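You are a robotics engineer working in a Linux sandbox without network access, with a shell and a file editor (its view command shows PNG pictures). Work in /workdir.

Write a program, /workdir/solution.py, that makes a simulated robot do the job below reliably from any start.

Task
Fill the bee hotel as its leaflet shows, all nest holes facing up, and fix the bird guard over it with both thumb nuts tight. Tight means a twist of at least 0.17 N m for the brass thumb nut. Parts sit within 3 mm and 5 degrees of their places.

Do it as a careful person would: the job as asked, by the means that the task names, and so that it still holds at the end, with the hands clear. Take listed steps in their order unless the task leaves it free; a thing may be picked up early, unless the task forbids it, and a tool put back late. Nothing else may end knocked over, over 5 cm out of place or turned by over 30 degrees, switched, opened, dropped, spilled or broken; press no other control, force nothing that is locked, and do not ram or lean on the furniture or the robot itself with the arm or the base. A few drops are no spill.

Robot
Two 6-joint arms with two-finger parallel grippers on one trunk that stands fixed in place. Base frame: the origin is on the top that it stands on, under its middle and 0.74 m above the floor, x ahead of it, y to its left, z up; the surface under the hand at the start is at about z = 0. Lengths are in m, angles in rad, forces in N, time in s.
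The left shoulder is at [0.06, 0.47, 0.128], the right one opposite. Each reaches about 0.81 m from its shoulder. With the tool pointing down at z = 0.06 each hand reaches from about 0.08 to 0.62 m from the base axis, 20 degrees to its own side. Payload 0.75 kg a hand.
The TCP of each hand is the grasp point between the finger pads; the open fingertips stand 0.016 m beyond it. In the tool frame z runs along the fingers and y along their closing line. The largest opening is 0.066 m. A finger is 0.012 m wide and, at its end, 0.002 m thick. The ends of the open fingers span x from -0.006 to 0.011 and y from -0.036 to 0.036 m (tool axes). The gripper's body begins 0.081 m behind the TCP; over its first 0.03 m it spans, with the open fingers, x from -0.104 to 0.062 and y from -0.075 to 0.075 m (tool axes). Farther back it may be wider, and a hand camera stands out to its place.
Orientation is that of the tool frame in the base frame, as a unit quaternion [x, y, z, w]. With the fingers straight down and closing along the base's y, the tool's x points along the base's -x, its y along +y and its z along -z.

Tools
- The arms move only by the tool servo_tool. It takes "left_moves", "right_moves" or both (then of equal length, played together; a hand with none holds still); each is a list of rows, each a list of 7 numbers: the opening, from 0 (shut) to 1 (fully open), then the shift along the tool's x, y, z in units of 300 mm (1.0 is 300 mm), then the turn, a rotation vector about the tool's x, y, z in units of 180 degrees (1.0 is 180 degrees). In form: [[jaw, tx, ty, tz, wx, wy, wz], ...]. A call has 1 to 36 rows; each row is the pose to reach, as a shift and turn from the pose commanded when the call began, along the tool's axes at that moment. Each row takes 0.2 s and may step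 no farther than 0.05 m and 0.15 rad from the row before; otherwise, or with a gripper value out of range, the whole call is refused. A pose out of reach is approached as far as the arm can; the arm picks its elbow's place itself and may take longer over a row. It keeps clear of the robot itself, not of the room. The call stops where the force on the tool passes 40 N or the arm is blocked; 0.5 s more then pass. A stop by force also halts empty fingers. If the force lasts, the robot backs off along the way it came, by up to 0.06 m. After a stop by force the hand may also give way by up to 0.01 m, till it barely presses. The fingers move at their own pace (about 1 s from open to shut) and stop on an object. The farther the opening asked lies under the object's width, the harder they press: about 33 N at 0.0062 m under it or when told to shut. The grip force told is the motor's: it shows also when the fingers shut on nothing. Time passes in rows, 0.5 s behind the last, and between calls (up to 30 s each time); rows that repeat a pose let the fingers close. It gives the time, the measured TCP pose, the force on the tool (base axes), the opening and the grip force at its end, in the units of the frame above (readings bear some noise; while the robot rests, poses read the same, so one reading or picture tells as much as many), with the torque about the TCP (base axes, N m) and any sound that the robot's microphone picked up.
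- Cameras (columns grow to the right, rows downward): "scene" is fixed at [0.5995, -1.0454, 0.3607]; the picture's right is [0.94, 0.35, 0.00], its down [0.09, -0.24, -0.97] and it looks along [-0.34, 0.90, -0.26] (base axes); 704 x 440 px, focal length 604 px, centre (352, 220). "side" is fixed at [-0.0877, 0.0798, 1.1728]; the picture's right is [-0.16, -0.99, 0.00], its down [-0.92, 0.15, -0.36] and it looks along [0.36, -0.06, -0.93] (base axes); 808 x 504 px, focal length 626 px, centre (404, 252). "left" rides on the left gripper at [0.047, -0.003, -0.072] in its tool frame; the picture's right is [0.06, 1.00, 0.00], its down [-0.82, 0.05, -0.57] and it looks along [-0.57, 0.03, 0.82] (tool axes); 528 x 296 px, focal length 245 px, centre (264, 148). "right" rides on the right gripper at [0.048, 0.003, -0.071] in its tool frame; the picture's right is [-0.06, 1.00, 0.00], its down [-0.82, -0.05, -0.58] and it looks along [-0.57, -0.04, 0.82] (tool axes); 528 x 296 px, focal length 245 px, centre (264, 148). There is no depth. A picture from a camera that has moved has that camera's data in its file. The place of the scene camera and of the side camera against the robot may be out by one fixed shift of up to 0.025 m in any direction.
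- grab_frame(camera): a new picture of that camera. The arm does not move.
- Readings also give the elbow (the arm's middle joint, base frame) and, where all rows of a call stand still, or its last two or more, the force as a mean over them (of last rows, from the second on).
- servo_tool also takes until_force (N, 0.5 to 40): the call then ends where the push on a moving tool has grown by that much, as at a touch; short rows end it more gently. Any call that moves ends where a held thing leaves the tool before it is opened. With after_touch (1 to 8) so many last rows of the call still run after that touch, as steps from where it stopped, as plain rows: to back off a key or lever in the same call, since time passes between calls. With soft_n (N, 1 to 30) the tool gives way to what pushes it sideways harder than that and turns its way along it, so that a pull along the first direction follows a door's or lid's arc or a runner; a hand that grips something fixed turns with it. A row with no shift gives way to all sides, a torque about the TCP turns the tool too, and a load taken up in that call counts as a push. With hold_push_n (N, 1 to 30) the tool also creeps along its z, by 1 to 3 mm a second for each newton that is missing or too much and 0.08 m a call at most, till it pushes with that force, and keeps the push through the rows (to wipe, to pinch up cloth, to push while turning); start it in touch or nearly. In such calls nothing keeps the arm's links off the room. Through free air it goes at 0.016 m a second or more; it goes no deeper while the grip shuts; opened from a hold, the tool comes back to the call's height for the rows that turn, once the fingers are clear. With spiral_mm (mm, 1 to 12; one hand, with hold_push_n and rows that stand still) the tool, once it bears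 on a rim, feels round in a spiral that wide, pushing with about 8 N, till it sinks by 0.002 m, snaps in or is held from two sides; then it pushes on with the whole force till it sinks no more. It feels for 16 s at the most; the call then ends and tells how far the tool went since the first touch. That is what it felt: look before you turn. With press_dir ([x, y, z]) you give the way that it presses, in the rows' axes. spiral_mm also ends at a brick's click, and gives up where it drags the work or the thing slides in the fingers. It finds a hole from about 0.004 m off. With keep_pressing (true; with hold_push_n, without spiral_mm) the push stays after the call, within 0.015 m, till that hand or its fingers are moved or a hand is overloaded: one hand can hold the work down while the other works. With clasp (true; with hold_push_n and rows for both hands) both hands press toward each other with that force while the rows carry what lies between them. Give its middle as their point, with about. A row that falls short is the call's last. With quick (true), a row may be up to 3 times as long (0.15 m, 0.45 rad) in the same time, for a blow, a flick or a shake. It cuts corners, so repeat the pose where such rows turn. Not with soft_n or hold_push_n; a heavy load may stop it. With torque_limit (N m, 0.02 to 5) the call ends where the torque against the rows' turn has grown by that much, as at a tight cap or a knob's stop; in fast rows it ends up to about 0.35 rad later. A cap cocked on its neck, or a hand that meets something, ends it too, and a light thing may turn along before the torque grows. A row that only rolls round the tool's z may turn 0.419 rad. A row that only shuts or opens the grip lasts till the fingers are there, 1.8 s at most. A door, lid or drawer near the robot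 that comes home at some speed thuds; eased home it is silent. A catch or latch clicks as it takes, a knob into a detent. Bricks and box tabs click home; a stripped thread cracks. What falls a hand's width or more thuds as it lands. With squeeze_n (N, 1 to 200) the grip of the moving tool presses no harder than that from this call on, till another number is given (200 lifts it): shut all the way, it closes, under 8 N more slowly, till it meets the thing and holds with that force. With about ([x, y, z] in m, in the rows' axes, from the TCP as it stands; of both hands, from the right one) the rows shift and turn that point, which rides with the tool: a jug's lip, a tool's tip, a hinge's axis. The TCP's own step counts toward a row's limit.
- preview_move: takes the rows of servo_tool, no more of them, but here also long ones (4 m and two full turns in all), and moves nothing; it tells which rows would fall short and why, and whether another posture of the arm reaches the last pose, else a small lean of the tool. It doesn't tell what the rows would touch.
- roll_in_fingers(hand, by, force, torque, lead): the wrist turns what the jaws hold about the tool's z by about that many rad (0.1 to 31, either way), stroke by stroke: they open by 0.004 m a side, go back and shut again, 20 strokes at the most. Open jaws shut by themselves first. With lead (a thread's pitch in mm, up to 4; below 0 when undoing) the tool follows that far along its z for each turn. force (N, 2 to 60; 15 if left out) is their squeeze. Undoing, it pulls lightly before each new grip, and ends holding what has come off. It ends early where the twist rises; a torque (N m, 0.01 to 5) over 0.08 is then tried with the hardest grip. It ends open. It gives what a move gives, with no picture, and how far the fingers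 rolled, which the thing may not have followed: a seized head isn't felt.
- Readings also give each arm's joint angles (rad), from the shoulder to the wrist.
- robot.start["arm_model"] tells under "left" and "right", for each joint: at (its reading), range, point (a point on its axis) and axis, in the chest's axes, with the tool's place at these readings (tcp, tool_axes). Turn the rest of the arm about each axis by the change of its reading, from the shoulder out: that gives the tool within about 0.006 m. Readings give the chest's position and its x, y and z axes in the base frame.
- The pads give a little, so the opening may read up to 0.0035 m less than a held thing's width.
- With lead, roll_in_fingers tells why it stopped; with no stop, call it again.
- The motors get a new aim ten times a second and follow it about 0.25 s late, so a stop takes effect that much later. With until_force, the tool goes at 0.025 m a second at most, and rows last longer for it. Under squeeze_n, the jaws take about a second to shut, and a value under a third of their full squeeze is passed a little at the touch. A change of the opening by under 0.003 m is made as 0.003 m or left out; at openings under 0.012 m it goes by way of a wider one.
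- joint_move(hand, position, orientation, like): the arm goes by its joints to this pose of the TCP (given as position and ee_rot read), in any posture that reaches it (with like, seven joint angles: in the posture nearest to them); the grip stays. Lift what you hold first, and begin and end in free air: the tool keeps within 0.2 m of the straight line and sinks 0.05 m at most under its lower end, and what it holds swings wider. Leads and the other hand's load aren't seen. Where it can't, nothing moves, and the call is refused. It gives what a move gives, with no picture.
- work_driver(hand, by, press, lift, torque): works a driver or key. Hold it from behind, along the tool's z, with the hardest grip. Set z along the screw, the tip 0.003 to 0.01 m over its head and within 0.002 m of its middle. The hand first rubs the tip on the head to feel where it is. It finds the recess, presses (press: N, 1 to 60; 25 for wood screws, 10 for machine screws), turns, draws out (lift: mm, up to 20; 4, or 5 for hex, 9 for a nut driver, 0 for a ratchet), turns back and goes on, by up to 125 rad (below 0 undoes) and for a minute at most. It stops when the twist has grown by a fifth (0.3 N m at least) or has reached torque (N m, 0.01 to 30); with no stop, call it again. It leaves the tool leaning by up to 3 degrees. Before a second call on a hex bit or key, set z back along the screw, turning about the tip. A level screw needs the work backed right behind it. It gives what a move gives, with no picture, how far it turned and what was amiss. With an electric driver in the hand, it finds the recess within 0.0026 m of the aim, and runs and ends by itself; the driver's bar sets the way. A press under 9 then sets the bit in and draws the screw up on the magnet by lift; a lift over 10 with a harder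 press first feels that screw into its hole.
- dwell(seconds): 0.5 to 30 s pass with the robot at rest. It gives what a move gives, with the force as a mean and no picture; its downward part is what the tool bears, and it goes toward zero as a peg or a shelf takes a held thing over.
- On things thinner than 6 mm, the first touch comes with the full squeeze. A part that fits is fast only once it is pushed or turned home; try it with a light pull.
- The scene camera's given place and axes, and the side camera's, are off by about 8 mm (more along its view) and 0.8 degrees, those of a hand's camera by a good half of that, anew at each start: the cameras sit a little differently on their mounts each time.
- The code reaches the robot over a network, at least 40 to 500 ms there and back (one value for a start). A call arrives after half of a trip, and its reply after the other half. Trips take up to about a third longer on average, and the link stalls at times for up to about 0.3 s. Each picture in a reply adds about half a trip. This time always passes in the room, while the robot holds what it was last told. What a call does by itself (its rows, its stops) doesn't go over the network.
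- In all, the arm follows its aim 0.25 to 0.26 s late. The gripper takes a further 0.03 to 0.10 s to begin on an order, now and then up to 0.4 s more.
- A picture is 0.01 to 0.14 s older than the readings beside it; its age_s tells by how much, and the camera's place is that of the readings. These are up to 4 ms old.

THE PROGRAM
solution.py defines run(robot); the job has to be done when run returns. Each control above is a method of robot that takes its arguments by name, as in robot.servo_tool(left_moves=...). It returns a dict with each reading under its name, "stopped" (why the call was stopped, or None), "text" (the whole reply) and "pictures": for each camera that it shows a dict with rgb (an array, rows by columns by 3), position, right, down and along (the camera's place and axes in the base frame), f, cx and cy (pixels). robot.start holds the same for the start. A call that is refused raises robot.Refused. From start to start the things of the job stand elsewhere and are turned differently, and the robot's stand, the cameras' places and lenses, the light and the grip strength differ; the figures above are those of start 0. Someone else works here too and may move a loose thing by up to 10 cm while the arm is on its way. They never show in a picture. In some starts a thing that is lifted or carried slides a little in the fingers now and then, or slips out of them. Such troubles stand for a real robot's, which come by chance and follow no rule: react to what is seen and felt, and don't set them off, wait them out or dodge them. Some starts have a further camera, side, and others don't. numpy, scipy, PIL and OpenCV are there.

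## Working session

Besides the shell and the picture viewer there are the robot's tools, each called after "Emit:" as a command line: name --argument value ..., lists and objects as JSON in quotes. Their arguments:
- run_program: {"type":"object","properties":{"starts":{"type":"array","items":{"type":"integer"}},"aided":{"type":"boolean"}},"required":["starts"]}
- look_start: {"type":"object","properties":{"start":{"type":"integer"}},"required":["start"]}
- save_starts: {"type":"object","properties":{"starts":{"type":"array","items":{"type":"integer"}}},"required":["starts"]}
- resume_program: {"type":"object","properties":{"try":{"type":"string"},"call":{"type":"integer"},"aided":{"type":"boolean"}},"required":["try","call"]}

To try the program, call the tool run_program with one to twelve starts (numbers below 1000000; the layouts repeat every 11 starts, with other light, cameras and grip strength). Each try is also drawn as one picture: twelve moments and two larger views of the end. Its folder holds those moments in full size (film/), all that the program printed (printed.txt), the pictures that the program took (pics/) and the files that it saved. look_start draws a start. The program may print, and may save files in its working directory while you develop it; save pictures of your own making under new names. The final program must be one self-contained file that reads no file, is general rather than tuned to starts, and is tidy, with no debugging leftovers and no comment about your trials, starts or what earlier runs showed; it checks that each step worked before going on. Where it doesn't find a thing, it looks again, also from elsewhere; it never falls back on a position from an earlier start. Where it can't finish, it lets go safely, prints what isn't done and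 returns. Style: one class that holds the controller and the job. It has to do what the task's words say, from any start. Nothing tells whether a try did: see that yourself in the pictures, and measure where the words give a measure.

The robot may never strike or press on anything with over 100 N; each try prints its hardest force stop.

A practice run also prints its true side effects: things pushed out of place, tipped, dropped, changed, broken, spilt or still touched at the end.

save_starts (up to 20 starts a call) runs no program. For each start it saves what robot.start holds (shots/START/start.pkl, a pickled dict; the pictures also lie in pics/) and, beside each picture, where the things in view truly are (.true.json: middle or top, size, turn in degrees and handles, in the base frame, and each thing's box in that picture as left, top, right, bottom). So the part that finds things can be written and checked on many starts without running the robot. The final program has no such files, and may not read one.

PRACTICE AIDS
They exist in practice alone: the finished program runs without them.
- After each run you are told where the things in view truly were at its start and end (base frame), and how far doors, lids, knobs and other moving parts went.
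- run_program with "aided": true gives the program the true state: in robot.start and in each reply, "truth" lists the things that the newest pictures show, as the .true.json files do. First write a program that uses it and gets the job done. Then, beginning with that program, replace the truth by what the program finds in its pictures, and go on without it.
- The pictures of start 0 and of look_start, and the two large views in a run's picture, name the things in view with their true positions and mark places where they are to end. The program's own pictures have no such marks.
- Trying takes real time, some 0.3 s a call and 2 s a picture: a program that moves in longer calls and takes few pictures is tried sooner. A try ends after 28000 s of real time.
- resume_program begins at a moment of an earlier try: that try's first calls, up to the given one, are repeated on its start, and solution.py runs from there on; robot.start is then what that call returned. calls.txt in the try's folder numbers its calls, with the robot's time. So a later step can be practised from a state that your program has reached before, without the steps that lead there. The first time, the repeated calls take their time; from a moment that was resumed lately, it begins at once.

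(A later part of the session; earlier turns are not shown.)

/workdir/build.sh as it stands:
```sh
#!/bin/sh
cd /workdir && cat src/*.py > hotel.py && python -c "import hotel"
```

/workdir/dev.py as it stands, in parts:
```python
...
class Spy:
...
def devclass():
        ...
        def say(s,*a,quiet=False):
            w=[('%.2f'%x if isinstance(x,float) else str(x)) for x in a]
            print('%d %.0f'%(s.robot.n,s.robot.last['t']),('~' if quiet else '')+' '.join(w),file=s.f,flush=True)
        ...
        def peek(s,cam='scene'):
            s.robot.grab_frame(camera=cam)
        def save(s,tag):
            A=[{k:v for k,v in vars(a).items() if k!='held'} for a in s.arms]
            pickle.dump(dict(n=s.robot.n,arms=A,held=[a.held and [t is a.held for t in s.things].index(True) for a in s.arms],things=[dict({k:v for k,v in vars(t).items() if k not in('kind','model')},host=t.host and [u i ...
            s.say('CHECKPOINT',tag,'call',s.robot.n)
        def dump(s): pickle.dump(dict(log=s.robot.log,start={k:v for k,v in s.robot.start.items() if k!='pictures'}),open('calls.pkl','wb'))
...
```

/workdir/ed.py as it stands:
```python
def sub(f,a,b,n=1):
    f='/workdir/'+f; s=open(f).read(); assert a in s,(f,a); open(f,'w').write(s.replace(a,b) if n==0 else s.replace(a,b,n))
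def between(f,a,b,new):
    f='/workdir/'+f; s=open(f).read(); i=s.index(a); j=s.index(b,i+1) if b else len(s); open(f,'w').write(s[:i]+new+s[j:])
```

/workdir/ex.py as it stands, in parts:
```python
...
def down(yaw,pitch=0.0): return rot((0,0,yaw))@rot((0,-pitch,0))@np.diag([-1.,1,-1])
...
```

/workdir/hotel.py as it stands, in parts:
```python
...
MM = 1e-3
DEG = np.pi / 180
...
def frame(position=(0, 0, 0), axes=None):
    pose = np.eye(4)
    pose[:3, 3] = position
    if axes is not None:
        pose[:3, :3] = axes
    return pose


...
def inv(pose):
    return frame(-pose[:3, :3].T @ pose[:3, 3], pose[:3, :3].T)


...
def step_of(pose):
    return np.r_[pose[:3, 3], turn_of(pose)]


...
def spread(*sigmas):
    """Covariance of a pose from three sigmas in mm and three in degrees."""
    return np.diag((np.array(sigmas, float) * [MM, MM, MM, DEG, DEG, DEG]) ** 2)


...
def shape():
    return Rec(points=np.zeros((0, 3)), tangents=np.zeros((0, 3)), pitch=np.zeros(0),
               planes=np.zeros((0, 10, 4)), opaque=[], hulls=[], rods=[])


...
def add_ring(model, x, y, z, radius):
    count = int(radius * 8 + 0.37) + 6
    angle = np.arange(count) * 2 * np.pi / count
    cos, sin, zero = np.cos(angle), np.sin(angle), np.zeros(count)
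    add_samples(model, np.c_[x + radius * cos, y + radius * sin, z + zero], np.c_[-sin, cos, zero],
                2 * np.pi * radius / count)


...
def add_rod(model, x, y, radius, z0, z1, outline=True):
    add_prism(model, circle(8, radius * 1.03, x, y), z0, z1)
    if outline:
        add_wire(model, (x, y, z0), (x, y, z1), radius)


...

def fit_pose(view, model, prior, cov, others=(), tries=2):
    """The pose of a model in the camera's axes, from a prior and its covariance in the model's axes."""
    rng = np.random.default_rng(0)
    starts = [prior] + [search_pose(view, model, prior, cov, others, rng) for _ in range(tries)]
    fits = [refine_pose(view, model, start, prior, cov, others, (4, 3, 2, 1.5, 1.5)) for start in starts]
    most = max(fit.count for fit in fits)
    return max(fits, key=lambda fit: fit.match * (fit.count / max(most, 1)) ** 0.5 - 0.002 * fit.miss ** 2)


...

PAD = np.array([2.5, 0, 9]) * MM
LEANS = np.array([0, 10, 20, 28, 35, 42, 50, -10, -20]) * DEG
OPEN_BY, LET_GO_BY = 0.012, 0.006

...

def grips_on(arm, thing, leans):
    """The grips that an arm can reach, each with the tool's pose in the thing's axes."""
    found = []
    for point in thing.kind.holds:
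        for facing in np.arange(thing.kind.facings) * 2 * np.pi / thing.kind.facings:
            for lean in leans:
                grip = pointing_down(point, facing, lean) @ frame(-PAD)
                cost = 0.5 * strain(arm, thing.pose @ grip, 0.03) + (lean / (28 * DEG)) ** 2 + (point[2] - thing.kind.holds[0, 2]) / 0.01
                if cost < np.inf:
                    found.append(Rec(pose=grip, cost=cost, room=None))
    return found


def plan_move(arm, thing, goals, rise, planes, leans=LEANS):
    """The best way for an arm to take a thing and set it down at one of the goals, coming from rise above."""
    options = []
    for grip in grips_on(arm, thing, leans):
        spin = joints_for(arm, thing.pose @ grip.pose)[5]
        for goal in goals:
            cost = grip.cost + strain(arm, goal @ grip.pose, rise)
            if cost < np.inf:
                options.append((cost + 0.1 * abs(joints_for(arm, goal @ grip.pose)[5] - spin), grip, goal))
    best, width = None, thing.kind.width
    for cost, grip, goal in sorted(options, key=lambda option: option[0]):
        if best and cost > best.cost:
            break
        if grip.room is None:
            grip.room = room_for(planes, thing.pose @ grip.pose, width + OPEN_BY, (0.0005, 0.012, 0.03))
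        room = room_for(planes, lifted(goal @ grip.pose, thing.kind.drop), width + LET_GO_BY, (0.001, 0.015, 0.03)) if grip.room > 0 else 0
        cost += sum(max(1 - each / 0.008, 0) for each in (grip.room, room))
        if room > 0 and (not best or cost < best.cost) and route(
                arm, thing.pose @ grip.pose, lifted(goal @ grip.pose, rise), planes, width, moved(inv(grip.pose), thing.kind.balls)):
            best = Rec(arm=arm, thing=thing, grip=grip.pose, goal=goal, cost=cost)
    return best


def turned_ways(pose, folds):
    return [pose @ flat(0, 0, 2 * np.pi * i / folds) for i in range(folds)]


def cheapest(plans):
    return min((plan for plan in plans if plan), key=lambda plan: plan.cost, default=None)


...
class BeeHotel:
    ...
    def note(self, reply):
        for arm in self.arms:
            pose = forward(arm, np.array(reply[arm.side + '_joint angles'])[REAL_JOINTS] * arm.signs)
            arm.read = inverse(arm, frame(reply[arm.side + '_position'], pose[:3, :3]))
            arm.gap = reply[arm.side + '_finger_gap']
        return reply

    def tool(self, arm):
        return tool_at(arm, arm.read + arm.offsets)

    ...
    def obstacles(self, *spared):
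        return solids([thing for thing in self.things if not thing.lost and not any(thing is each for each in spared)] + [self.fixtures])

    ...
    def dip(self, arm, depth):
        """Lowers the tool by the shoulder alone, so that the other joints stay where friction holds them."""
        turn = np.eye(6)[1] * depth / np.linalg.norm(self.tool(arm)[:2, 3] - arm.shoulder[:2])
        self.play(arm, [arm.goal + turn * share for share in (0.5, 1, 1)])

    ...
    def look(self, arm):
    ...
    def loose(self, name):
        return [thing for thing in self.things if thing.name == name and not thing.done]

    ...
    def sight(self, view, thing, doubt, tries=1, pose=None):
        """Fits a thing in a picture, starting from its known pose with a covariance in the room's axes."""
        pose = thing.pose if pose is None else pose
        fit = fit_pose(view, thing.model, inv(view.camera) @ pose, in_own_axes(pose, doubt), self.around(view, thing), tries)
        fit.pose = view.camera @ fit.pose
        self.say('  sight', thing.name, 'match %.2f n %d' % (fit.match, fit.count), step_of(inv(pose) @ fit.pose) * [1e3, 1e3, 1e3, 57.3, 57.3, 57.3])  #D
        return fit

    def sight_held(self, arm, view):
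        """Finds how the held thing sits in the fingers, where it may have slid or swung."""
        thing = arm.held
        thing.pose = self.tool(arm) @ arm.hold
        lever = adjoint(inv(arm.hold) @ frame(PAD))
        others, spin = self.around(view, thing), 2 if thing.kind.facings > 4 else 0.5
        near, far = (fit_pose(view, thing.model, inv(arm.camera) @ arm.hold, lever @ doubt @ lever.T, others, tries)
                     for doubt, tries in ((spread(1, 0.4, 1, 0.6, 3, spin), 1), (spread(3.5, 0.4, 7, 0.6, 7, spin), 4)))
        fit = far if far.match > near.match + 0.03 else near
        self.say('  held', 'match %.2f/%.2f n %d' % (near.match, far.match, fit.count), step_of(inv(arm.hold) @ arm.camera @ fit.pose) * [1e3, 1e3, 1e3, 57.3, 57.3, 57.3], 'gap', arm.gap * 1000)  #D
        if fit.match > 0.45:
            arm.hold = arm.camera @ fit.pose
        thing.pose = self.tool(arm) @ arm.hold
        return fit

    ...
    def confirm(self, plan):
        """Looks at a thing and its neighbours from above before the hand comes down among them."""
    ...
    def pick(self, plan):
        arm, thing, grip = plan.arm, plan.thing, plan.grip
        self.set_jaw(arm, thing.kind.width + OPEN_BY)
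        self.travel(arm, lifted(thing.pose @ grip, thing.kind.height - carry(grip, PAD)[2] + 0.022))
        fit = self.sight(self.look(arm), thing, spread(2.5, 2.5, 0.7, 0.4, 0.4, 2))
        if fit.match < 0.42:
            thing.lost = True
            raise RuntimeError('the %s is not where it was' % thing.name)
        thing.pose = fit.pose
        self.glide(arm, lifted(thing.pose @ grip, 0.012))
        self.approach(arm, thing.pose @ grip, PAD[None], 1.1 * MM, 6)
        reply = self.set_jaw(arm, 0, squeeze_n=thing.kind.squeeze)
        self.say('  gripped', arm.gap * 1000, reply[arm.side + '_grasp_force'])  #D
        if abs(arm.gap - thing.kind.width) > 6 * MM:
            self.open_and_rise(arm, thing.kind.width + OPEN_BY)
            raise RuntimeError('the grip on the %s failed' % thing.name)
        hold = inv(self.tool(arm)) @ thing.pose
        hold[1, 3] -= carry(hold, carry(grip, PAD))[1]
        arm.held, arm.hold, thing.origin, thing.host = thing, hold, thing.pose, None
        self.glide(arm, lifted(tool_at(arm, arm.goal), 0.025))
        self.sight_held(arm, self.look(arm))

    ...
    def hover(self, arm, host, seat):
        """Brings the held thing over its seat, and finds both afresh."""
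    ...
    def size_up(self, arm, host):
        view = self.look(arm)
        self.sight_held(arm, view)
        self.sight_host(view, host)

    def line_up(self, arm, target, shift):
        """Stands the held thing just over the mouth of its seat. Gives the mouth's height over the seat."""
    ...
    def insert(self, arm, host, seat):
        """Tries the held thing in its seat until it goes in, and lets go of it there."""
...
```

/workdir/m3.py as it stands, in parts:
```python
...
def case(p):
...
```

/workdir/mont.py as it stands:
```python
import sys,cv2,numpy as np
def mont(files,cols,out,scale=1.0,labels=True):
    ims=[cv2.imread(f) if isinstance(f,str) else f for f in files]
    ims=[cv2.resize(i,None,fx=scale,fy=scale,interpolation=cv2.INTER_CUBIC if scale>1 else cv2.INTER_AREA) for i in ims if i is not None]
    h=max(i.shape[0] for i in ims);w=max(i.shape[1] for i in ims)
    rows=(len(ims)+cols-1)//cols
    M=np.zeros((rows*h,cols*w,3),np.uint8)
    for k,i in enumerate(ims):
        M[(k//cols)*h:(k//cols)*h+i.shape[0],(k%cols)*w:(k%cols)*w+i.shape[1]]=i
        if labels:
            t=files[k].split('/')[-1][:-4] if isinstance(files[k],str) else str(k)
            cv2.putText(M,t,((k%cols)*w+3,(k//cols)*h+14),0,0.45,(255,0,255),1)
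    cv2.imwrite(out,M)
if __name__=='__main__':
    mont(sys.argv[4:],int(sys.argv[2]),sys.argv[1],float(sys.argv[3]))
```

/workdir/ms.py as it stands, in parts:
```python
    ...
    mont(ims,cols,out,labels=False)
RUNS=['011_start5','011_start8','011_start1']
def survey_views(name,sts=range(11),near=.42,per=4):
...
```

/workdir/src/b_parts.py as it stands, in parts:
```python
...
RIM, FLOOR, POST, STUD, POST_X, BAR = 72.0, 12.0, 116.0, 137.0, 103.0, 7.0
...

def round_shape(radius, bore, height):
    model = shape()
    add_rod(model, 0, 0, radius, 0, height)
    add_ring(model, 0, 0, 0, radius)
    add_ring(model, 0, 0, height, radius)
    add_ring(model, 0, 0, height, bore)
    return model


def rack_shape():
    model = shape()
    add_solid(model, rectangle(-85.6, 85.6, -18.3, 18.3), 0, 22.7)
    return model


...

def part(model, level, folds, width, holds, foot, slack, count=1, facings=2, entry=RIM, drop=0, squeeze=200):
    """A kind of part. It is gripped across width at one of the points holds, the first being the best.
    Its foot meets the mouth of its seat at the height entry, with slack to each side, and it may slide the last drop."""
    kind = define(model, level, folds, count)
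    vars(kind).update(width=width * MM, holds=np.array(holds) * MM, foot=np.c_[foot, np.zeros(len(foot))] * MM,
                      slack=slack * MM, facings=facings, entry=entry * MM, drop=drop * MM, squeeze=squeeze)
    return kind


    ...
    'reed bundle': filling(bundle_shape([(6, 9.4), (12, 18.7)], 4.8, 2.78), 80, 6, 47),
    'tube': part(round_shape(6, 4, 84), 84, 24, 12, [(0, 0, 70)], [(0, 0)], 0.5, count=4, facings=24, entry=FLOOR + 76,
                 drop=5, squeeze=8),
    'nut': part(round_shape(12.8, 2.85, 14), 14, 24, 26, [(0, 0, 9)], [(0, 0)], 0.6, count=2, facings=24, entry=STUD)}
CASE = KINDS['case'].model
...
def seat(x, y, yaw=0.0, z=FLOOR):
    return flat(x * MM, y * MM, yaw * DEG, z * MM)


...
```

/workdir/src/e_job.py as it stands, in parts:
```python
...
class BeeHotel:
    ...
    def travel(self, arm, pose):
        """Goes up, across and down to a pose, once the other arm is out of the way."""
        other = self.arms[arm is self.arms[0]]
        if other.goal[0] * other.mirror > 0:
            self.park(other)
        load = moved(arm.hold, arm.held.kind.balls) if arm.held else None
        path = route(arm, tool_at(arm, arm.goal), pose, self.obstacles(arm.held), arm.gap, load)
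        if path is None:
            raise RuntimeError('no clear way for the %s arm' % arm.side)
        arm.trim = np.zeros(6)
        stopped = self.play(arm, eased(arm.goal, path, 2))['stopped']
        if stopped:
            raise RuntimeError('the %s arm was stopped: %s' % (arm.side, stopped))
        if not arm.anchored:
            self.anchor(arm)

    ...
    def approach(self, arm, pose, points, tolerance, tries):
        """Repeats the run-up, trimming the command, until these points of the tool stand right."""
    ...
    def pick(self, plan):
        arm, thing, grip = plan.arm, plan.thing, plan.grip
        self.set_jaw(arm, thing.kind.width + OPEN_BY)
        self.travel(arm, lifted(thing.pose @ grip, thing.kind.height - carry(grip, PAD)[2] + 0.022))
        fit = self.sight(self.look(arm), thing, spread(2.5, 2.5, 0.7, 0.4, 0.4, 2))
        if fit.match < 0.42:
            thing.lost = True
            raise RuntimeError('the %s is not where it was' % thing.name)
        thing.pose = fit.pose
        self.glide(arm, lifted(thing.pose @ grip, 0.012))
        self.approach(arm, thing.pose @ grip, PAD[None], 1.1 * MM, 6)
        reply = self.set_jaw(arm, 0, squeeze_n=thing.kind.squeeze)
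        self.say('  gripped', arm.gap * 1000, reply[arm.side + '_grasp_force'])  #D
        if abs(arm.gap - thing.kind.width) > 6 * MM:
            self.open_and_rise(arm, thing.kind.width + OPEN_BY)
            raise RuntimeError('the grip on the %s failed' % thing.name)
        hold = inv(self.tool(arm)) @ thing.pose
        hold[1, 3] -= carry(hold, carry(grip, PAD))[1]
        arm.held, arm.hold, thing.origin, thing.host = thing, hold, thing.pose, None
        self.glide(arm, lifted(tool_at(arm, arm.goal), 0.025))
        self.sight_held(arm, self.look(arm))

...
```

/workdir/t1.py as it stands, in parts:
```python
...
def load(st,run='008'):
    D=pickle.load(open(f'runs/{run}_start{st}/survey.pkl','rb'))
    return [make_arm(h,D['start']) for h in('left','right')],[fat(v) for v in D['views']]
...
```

View /workdir/v/a.png

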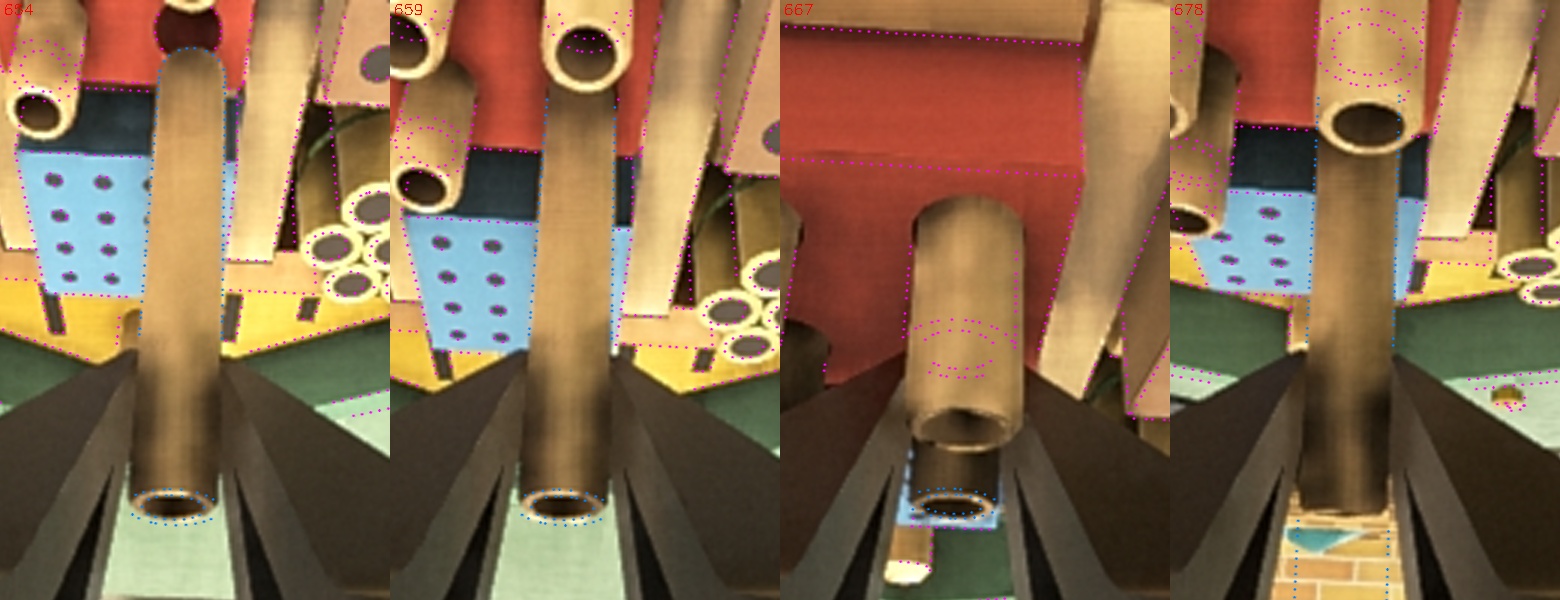

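```bash
cd /workdir && cat > /tmp/e4.py <<'EOF'
import sys; sys.path.insert(0,'/workdir')
from ed import *
sub('src/e_job.py',"        fit = far if far.match > near.match + 0.03 else near\n","        fit = far if evidence(far) > evidence(near) + 4 + 0.02 * near.count else near\n")
sub('src/e_job.py',"spread(1, 0.4, 1, 0.6, 3, spin)","spread(1, 0.4, 1, 0.6, 2, spin)")
sub('src/a_geo.py',"def fit_pose(","def evidence(fit):\n    return fit.count * (fit.match - 0.55)\n\n\ndef fit_pose(")
sub('src/b_parts.py',"drop=0, squeeze=200):","drop=0, squeeze=200, pad=(2.5, 0, 9),\n         leans=(0, 10, 20, 28, 35, 42, 50, -10, -20)):")
sub('src/b_parts.py',"drop=drop * MM, squeeze=squeeze)","drop=drop * MM, squeeze=squeeze,\n                      pad=np.array(pad) * MM, leans=np.array(leans) * DEG)")
sub('src/b_parts.py',"count=2, facings=24, entry=STUD)}","count=2, facings=24, entry=STUD,\n                pad=(0, 0, 7))}")
sub('src/c_arm.py',"PAD = np.array([2.5, 0, 9]) * MM\nLEANS = np.array([0, 10, 20, 28, 35, 42, 50, -10, -20]) * DEG\n","")
sub('src/c_arm.py',"frame(-PAD)","frame(-thing.kind.pad)")
sub('src/c_arm.py',"planes, leans=LEANS):","planes, leans=None):")
sub('src/c_arm.py',"grips_on(arm, thing, leans):\n        spin","grips_on(arm, thing, thing.kind.leans if leans is None else leans):\n        spin")
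sub('src/e_job.py',"PAD[None]","thing.kind.pad[None]")
sub('src/e_job.py',"PAD","thing.kind.pad",0)
EOF
python /tmp/e4.py && ./build.sh && cat > solution.py <<'EOF'
import sys,traceback
sys.path.insert(0,'/workdir')
from hotel import *
from dev import *
def run(robot):
    Dev,resumed=devclass(); B=resumed(robot,'/workdir/runs/011_start8/state_16.pkl'); R=B.robot
    try:
        S=seat(POST_X,0,0,POST+BAR); G=B.case.pose@S; arm=B.arms[1]
        plan=cheapest(plan_move(arm,t,turned_ways(G,24),0.026,B.obstacles(t),[0]) for t in B.loose('nut'))
        B.say('STEP nut right lean 0',plan.cost); S=inv(B.case.pose)@plan.goal
        B.confirm(plan); B.pick(plan); B.hover(arm,B.case,S); B.size_up(arm,B.case); T=B.case.pose@S
        e=B.line_up(arm,T,(0,0)); B.look(arm); B.save('a')
        def st(tag,r=None):
            B.say('ST',tag,step_of(inv(T)@B.tool(arm)@arm.hold)*[1e3,1e3,1e3,57.3,57.3,57.3],arm.read[5],arm.gap*1e3,r and r['text'][:260].replace('\n',' '),r and {k:v for k,v in r.items() if not k.startswith(('left','right','chest','text','pic'))})
        st('lined'); B.dip(arm,0.007); st('dip'); B.sight_held(arm,B.look(arm)); B.dip(arm,0.004); st('dip'); B.sight_held(arm,B.look(arm)); B.save('b')
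        for by in(3,6.3,31,31,31,31):
            r=B.note(R.roll_in_fingers(hand='right',by=by,lead=1.0,force=15,torque=0.3)); st('roll',r); print(r['text'][:330]); v=B.look(arm)
            B.sight(v,B.case,spread(2,2,1,.3,.3,.7)); B.sight(v,arm.held,spread(1,1,4,1,1,1),3,T@frame((0,0,max(0,(inv(T)@B.tool(arm)@arm.hold)[2,3]))))
            if r['stopped']: break
        B.peek()
    except Exception: B.say(traceback.format_exc()); print(traceback.format_exc()[-400:])
    B.dump()
EOF
```

```text
(no output)
```

Emit:
resume_program --try "011_start8" --call 675

```text
start 8: the program ran to its end; ended at 1180 s after 19 calls; force stops 0; side effects: none; picture: runs/012_start8/film.png
truly, at the start (base frame, m): bee hotel case middle [0.36, 0.009, 0.069], turned -90.0 degrees; long divider middle [0.187, 0.16, 0.03], turned -94.0 degrees; short divider middle [0.306, -0.215, 0.03], turned -92.0 degrees; short divider middle [0.341, -0.397, 0.03], turned -114.0 degrees; drilled oak block middle [0.626, -0.176, 0.04], turned -152.0 degrees; tube holder middle [0.679, -0.307, 0.038], turned 43.0 degrees; drilled birch log middle [0.095, -0.135, 0.04], turned 0.0 degrees; bamboo bundle middle [0.462, -0.328, 0.04], turned 74.0 degrees; drilled blue block middle [0.53, -0.14, 0.04], turned 167.0 degrees; reed bundle middle [0.539, -0.351, 0.04], turned 89.0 degrees; card nest tube middle [0.249, -0.195, 0.047], turned -85.0 degrees; card nest tube middle [0.252, -0.237, 0.047], turned -85.0 degrees; card nest tube middle [0.256, -0.279, 0.047], turned -85.0 degrees; card nest tube middle [0.26, -0.321, 0.047], turned -85.0 degrees; lacewing loft middle [0.097, 0.165, 0.042], turned 93.0 degrees; bird guard middle [0.402, 0.317, 0.01], turned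 116.0 degrees
truly, at the end (base frame, m): bee hotel case middle [0.36, 0.009, 0.069], turned -90.0 degrees; long divider middle [0.321, 0.009, 0.042], turned -90.0 degrees; short divider middle [0.321, -0.024, 0.042], turned 0.0 degrees; short divider middle [0.321, 0.041, 0.042], turned 0.0 degrees; drilled oak block middle [0.289, 0.072, 0.052], turned -90.0 degrees; tube holder middle [0.289, 0.009, 0.05], turned 88.0 degrees; drilled birch log middle [0.288, -0.056, 0.052], turned -31.0 degrees; bamboo bundle middle [0.353, 0.074, 0.052], turned 91.0 degrees; drilled blue block middle [0.352, 0.009, 0.052], turned -180.0 degrees; reed bundle middle [0.354, -0.056, 0.052], turned 149.0 degrees; card nest tube middle [0.302, 0.021, 0.07], turned -75.0 degrees; card nest tube middle [0.277, 0.022, 0.07], turned -74.0 degrees; card nest tube middle [0.276, -0.003, 0.07], turned -60.0 degrees; card nest tube middle [0.301, -0.004, 0.07], turned -63.0 degrees; lacewing loft middle [0.427, 0.009, 0.054], turned -90.0 degrees; bird guard middle [0.321, 0.008, 0.126], turned 90.0 degrees
 hover
    self.travel(arm, pose)
    ~~~~~~~~~~~^^^^^^^^^^^
  File "/workdir/hotel.py", line 1262, in travel
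    stopped = self.play(arm, eased(arm.goal, path, 2))['stopped']
              ~~~~~~~~~^^^^^^^^^^^^^^^^^^^^^^^^^^^^^^^
  File "/workdir/hotel.py", line 1229, in play
    raise RuntimeError('the %s slipped out of the fingers' % thing.name)
RuntimeError: the nut slipped out of the fingers
```

```bash
cd /workdir; grep -v '~' runs/012_start8/log.txt | cut -c1-170 | head -14; ls runs/012_start8/vw; python sv.py 012_start8 $(ls runs/012_start8/vw | sed 's/.pkl//' | tail -2) -s 3 -b 180,20,350,180 -c 2; python - <<'EOF'
import pickle
L=pickle.load(open('/workdir/runs/012_start8/calls.pkl','rb'))['log']
r=L[-1][3]; print(r['text'][:400]); print([k for k in r])
EOF
```

```text
675 1143 STEP nut right lean 0 1.31
680 1154   sight case match 0.98 n 137 [1.18 1.1  0.22 0.18 0.04 0.05]
680 1154   sight rack match 0.95 n 91 [-0.86  0.09  0.76 -0.13 -0.13 -0.16]
680 1154   sight nut match 0.85 n 46 [ 0.52  0.09  0.12  0.03  0.   -0.  ]
683 1160   sight nut match 0.80 n 102 [-0.13  0.14 -0.39 -0.05  0.01 -0.  ]
690 1175   approached 6 [-0.51  0.66  1.84] 0.66
691 1176   gripped 23.90 28.90
693 1178   held match 0.64/0.66 n 80 [ 0.03  0.7   0.28 -0.91  0.07  0.01] gap 23.90
694 1180 STOPPED stopped in row 6 (right hand): the held thing left the tool; the commanded pose is now the measured one
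694 1180 Traceback (most recent call last):
  File "solution.py", line 11, in run
    B.confirm(plan); B.pick(plan); B.hover(arm,B.case,S); B.size_up(arm,B.case); T=B.case.pose@S
  File "/workdir/hotel.py", line 1517, in hover
    self.travel(arm, pose)
0680.pkl
0683.pkl
0693.pkl
t: 1180.2
left_position: [0.2948, 0.5175, 0.2698]
left_ee_rot: [-0.085, 0.996, 0.033, 0.013]
left_wrist_force: [2.7, 0.3, 3.6]
left_ft_torque: [-0.02, 0.23, 0.03]
left_finger_gap: 0.0214
left_grasp_force: 0.1
left_joint angles: [-0.147, -0.407, 0.0, 1.838, -0.065, 1.681, 0.016]
left_elbow: [-0.0031, 0.4611, 0.427]
right_position: [0.1606, -0.194, 0.1485]
right_ee_rot: [0.762, -0.647, -0.005, 0.011
['stopped', 'text', 't', 'left_position', 'left_ee_rot', 'left_wrist_force', 'left_ft_torque', 'left_finger_gap', 'left_grasp_force', 'left_joint angles', 'left_elbow', 'right_position', 'right_ee_rot', 'right_wrist_force', 'right_ft_torque', 'right_finger_gap', 'right_grasp_force', 'right_joint angles', 'right_elbow', "right joints allow a turn about the tool's z of", 'chest position', 'chest axes', 'stopped in row 6 (right hand)']
```

View /workdir/runs/012_start8/film.png

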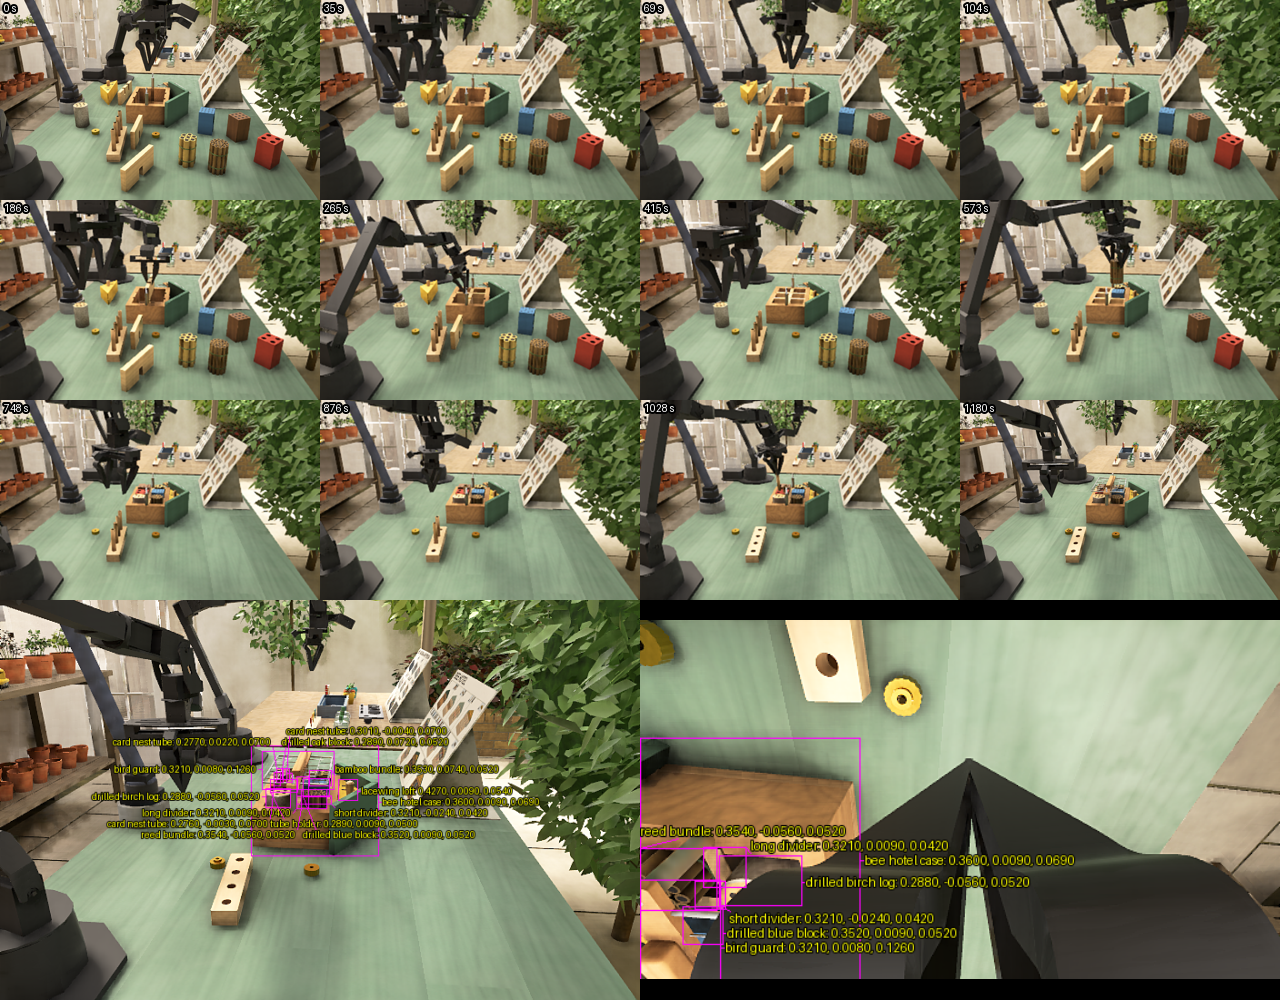

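View /workdir/v/a.png

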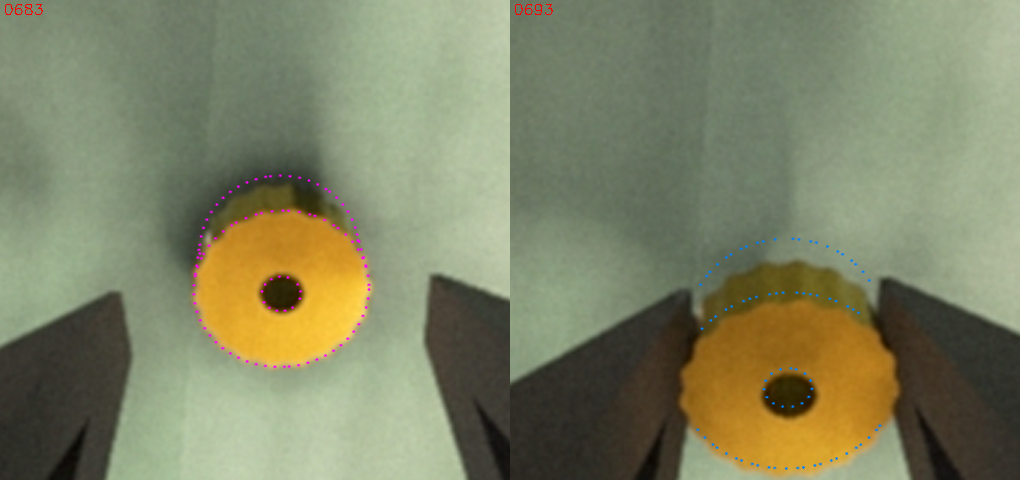

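```bash
cd /workdir
cat > /tmp/e5.py <<'EOF'
import sys; sys.path.insert(0,'/workdir')
from ed import *
between('src/b_parts.py',"def round_shape","def rack_shape",'''def round_shape(radius, bore, bottom, top):
    model = shape()
    add_rod(model, 0, 0, radius, bottom, top)
    for z in (bottom, top):
        add_ring(model, 0, 0, z, radius)
    add_ring(model, 0, 0, top, bore)
    return model


def nut_shape():
    model = round_shape(12.7, 2.9, 4, 14)
    add_rod(model, 0, 0, 6.3, 0, 4, outline=False)
    add_ring(model, 0, 0, 0, 6.3)
    add_ring(model, 0, 0, 0, 2.9)
    return model


''')
sub('src/b_parts.py',"round_shape(6, 4, 84)","round_shape(6, 4, 0, 84)")
sub('src/b_parts.py',"round_shape(12.8, 2.85, 14), 14, 24, 26, [(0, 0, 9)]","nut_shape(), 14, 24, 25, [(0, 0, 9)]")
sub('src/b_parts.py',"pad=(0, 0, 7))","pad=(0, 0, 8.5))")
sub('src/e_job.py',"        self.approach(arm, thing.pose @ grip,","        arm.trim = np.zeros(6)\n        self.approach(arm, thing.pose @ grip,")
sub('solution.py',"011_start8","011_start5")
sub('solution.py',"S=seat(POST_X,0,0,POST+BAR)","S=seat(-POST_X,0,0,POST+BAR)")
EOF
python /tmp/e5.py; sed -i '/^        arm.trim = np.zeros(6)\n        self.approach/d' src/e_job.py; python - <<'EOF'
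import sys; sys.path.insert(0,'/workdir')
from ed import *
sub('src/e_job.py',"        arm.trim = np.zeros(6)\n        self.approach(arm, thing.pose @ grip,","        self.approach(arm, thing.pose @ grip,")
EOF
./build.sh; grep -E '^(68[4-9]|690)' runs/012_start8/log.txt | cut -c1-130
```

```text
685 1164 ~  run-up err [  1.95   3.54   7.33   0.66 -11.8    3.08] miss [1.01 0.72 2.63] 1.01
686 1166 ~  run-up err [-5.96  5.79  0.59  4.65 -7.3  -2.82] miss [-1.19 -0.17  1.85] 1.19
687 1168 ~  run-up err [-0.36  3.87  3.22  4.67 -8.01 -4.24] miss [ 0.62 -0.07  1.84] 0.62
688 1170 ~  run-up err [ 4.66  6.42 -0.31 -4.34 -2.02  8.78] miss [ 0.78 -0.05  1.83] 0.78
689 1173 ~  run-up err [ 0.59  4.83  1.89 -0.35 -5.65 -1.26] miss [0.19 0.14 1.84] 0.19
690 1175 ~  run-up err [-2.73  5.29  1.27  0.64 -3.5  -3.58] miss [-0.51  0.66  1.84] 0.66
690 1175   approached 6 [-0.51  0.66  1.84] 0.66
```

Emit:
resume_program --try "011_start5" --call 951

```text
start 5: the program ran to its end; ended at 1814 s after 33 calls; force stops 0; side effects: none; picture: runs/013_start5/film.png
truly, at the start (base frame, m): bee hotel case middle [0.266, 0.047, 0.069], turned 6.0 degrees; long divider middle [0.25, 0.341, 0.03], turned -85.0 degrees; short divider middle [0.407, -0.165, 0.03], turned -122.0 degrees; short divider middle [0.341, -0.319, 0.03], turned -72.0 degrees; drilled oak block middle [0.233, -0.368, 0.04], turned -5.0 degrees; tube holder middle [0.495, -0.132, 0.038], turned 28.0 degrees; drilled birch log middle [0.674, -0.132, 0.04], turned -141.0 degrees; bamboo bundle middle [0.456, 0.103, 0.04], turned 85.0 degrees; drilled blue block middle [0.39, -0.456, 0.04], turned 180.0 degrees; reed bundle middle [0.525, -0.317, 0.04], turned -10.0 degrees; card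 nest tube middle [0.271, -0.166, 0.047], turned -92.0 degrees; card nest tube middle [0.27, -0.208, 0.047], turned -92.0 degrees; card nest tube middle [0.269, -0.25, 0.047], turned -92.0 degrees; card nest tube middle [0.268, -0.292, 0.047], turned -92.0 degrees; lacewing loft middle [0.325, 0.296, 0.042], turned -95.0 degrees; bird guard middle [0.445, 0.309, 0.01], turned -91.0 degrees
truly, at the end (base frame, m): bee hotel case middle [0.264, 0.048, 0.069], turned 6.0 degrees; long divider middle [0.268, 0.009, 0.042], turned -174.0 degrees; short divider middle [0.236, 0.006, 0.042], turned -85.0 degrees; short divider middle [0.3, 0.012, 0.042], turned -85.0 degrees; drilled oak block middle [0.207, -0.03, 0.052], turned 5.0 degrees; tube holder middle [0.27, -0.022, 0.05], turned 95.0 degrees; drilled birch log middle [0.334, -0.015, 0.052], turned -52.0 degrees; bamboo bundle middle [0.201, 0.034, 0.052], turned 64.0 degrees; drilled blue block middle [0.266, 0.04, 0.052], turned -84.0 degrees; reed bundle middle [0.329, 0.047, 0.052], turned 4.0 degrees; card nest tube middle [0.283, -0.033, 0.07], turned -86.0 degrees; card nest tube middle [0.259, -0.035, 0.07], turned -82.0 degrees; card nest tube middle [0.257, -0.011, 0.07], turned -68.0 degrees; card nest tube middle [0.281, -0.008, 0.07], turned -69.0 degrees; lacewing loft middle [0.258, 0.115, 0.054], turned 6.0 degrees; bird guard middle [0.269, 0.01, 0.126], turned -175.0 degrees
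t: 1752.9
left_position: [0.2951, 0.5106, 0.2689]
left_ee_rot: [-0.091, 0.996, -0.012, 0.005]
left_wrist_force: [0.9, 0.2, 0.0]
left_mean force: [1.18, 0.26, 0.02]
left_ft_torque: [-0.03, 0.05, -0.03]
left_finger_gap: 0.0211
left_grasp_force: 0.1
left_joint angles: [-0.192, -0.393, 0.0, 1.827, 0.024, 1.702, -0.007]
left_elbow: [
t: 1812.6
left_position: [0.2946, 0.5105, 0.2695]
left_ee_rot: [-0.091, 0.996, -0.012, 0.006]
left_wrist_force: [-0.1, -0.2, -0.6]
left_ft_torque: [0.0, -0.02, -0.03]
left_finger_gap: 0.0211
left_grasp_force: 0.2
left_joint angles: [-0.192, -0.396, 0.0, 1.827, 0.024, 1.702, -0.005]
left_elbow: [-0.0, 0.4579, 0.4281]
right_positi
```

```bash
cd /workdir && ls && wc -l src/*.py && cat runs/013_start5/log.txt | tail -60 && cat solution.py
```

```text
__pycache__
armdata.pkl
build.sh
dev.py
ed.py
ex.py
geo.py
he.pkl
hotel.py
kin0.py
lay.py
lg.py
m1.py
m2.py
m3.py
mont.py
ms.py
old
pics
plot.py
pm.py
rect.py
runs
shots
solution.py
src
start0
sv.py
t1.py
t10.py
t11.py
t12.py
t2.py
t3.py
t4.py
t5.py
t6.py
t7.py
t8.py
t9.py
v
  337 src/a_geo.py
  246 src/b_parts.py
  321 src/c_arm.py
  262 src/d_find.py
  437 src/e_job.py
 1603 total
951 1667 STEP nut right lean 0 1.19
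958 1683 ~  look [-0.34  0.01 -0.13  1.67 -1.37 -0.35]
958 1683   sight nut match 0.88 n 41 [-3.02  0.04  0.09 -0.01 -0.01 -0.  ]
961 1690 ~  look [0.18 0.09 0.   2.79 0.25 1.1 ]
961 1690   sight nut match 0.93 n 95 [-0.36  0.1   0.17 -0.03 -0.04 -0.  ]
963 1695 ~  run-up err [-0.77  1.28  0.54  4.42 -6.81 -1.5 ] miss [-1.07 -0.46  0.73] 1.07
964 1697 ~  run-up err [ 2.09 -1.73  0.82 -5.58 -2.09  7.34] miss [-0.35  0.05 -0.58] 0.35
964 1697   approached 2 [-0.35  0.05 -0.58] 0.35
965 1698   gripped 23.00 32.60
967 1700 ~  look [-0.16  0.06 -0.34  1.48 -1.35  1.91]
967 1700   held match 0.78/0.81 n 74 [-0.05 -0.14 -0.07  0.02 -0.01  0.  ] gap 23.00
969 1707 ~  look [-0.28 -0.17 -0.09  1.76 -2.3   1.53]
969 1707   held match 0.74/0.72 n 74 [-0.1  -0.08 -0.04 -0.23 -0.13 -0.  ] gap 23.00
969 1707   sight case match 0.89 n 331 [ 1.81 -0.43  0.07 -0.1  -0.14 -0.32]
970 1707 ~  look [ 0.   -0.03  0.2   0.41  0.07 -0.04]
970 1707   held match 0.73/0.74 n 75 [ 0.04 -0.21 -0.23 -0.38 -0.2   0.01] gap 23.00
970 1707   sight case match 0.92 n 354 [ 0.   -0.02  0.15 -0.07 -0.18 -0.05]
971 1711 ~  run-up err [ 0.67 -5.18  8.7  -2.85 -6.15  0.82] miss [-0.12  0.81  0.12] 0.81
972 1713 ~  run-up err [ 3.59  0.03 -0.34 -2.82 -2.3   2.7 ] miss [ 0.96 -0.79 -0.06] 0.96
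973 1715 ~  run-up err [-1.88 -5.83  0.87  2.19 -1.64 -2.72] miss [-0.42 -0.02 -2.55] 0.42
974 1718 ~  run-up err [-1.89 -0.88  2.84  4.19 -2.56 -2.72] miss [0.02 0.11 0.41] 0.11
974 1718   approached 4 [0.02 0.11 0.41] 0.11
975 1718 ~  look [-0.08 -0.21  0.1   0.57 -1.1   1.05]
975 1718 CHECKPOINT a call 975
975 1718 ST lined [-0.09 -0.21 16.63 -0.31  0.07 -0.09] 1.29 23.00 None None
976 1719 ST dip [-0.4  -0.1   8.33  0.09  0.83 -0.  ] 1.29 23.00 None None
977 1719 ~  look [-0.21 -0.13 -0.4   1.44 -0.87  2.87]
977 1719   held match 0.78/0.82 n 73 [0.24 0.23 0.35 0.47 0.13 0.03] gap 23.00
978 1721 ST dip [-0.24 -0.17  4.72  0.59  1.3   0.31] 1.28 23.00 None None
979 1721 ~  look [-0.2   0.   -0.12  2.17 -0.42  1.18]
979 1721   held match 0.77/0.80 n 75 [ 0.03  0.19  0.14 -0.09  0.04  0.  ] gap 23.00
979 1721 CHECKPOINT b call 979
980 1753 ST roll [ -1.89  -0.46   5.99  -1.13   3.35 -74.32] 2.58 56.60 t: 1752.9 left_position: [0.2951, 0.5106, 0.2689] left_ee_rot: [-0.091, 0.996, -0.012, 0.005] left_wrist_force: [0.9, 0.2, 0.0] left_mean force: [1.18, 0.26, 0.02] left_ft_torque: [-0.03, 0.05, -0.03] left_finger_gap: 0.0211 left_grasp_force: 0.1 left_joint an {'stopped': None, 't': 1752.9, 'fingers rolled': 3.002, 'strokes': 3}
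981 1753 ~  look [-0.23  0.02 -0.04  1.55  0.62  1.01]
981 1753   sight case match 0.93 n 100 [-0.08 -0.9  -0.56  0.01 -0.07  0.2 ]
981 1753   sight nut match 0.87 n 109 [-1.22 -0.21 -1.63  0.28 -0.64 -0.  ]
982 1813 ST roll [  -1.6    -0.26   54.57   -1.92    3.34 -101.34] 3.06 65.50 t: 1812.6 left_position: [0.2946, 0.5105, 0.2695] left_ee_rot: [-0.091, 0.996, -0.012, 0.006] left_wrist_force: [-0.1, -0.2, -0.6] left_ft_torque: [0.0, -0.02, -0.03] left_finger_gap: 0.0211 left_grasp_force: 0.2 left_joint angles: [-0.192, -0.396, 0.0, 1.827, {'stopped': 'the force on the tool changed by as much as was asked; the commanded pose is now the measured one', 't': 1812.6, 'fingers rolled': 1.065, 'strokes': 2}
983 1813 ~  look [-0.2  -0.03 -0.4   2.33  0.61  0.76]
983 1813   sight case match 0.91 n 123 [-0.43  0.04 -0.07  0.03 -0.    0.19]
983 1813   sight nut match 0.29 n 103 [  2.29  -1.7  -14.02   0.1    0.47  -0.  ]
import sys,traceback
sys.path.insert(0,'/workdir')
from hotel import *
from dev import *
def run(robot):
    Dev,resumed=devclass(); B=resumed(robot,'/workdir/runs/011_start5/state_16.pkl'); R=B.robot
    try:
        S=seat(-POST_X,0,0,POST+BAR); G=B.case.pose@S; arm=B.arms[1]
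        plan=cheapest(plan_move(arm,t,turned_ways(G,24),0.026,B.obstacles(t),[0]) for t in B.loose('nut'))
        B.say('STEP nut right lean 0',plan.cost); S=inv(B.case.pose)@plan.goal
        B.confirm(plan); B.pick(plan); B.hover(arm,B.case,S); B.size_up(arm,B.case); T=B.case.pose@S
        e=B.line_up(arm,T,(0,0)); B.look(arm); B.save('a')
        def st(tag,r=None):
            B.say('ST',tag,step_of(inv(T)@B.tool(arm)@arm.hold)*[1e3,1e3,1e3,57.3,57.3,57.3],arm.read[5],arm.gap*1e3,r and r['text'][:260].replace('\n',' '),r and {k:v for k,v in r.items() if not k.startswith(('left','right','chest','text','pic'))})
        st('lined'); B.dip(arm,0.007); st('dip'); B.sight_held(arm,B.look(arm)); B.dip(arm,0.004); st('dip'); B.sight_held(arm,B.look(arm)); B.save('b')
        for by in(3,6.3,31,31,31,31):
            r=B.note(R.roll_in_fingers(hand='right',by=by,lead=1.0,force=15,torque=0.3)); st('roll',r); print(r['text'][:330]); v=B.look(arm)
            B.sight(v,B.case,spread(2,2,1,.3,.3,.7)); B.sight(v,arm.held,spread(1,1,4,1,1,1),3,T@frame((0,0,max(0,(inv(T)@B.tool(arm)@arm.hold)[2,3]))))
            if r['stopped']: break
        B.peek()
    except Exception: B.say(traceback.format_exc()); print(traceback.format_exc()[-400:])
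    B.dump()
```

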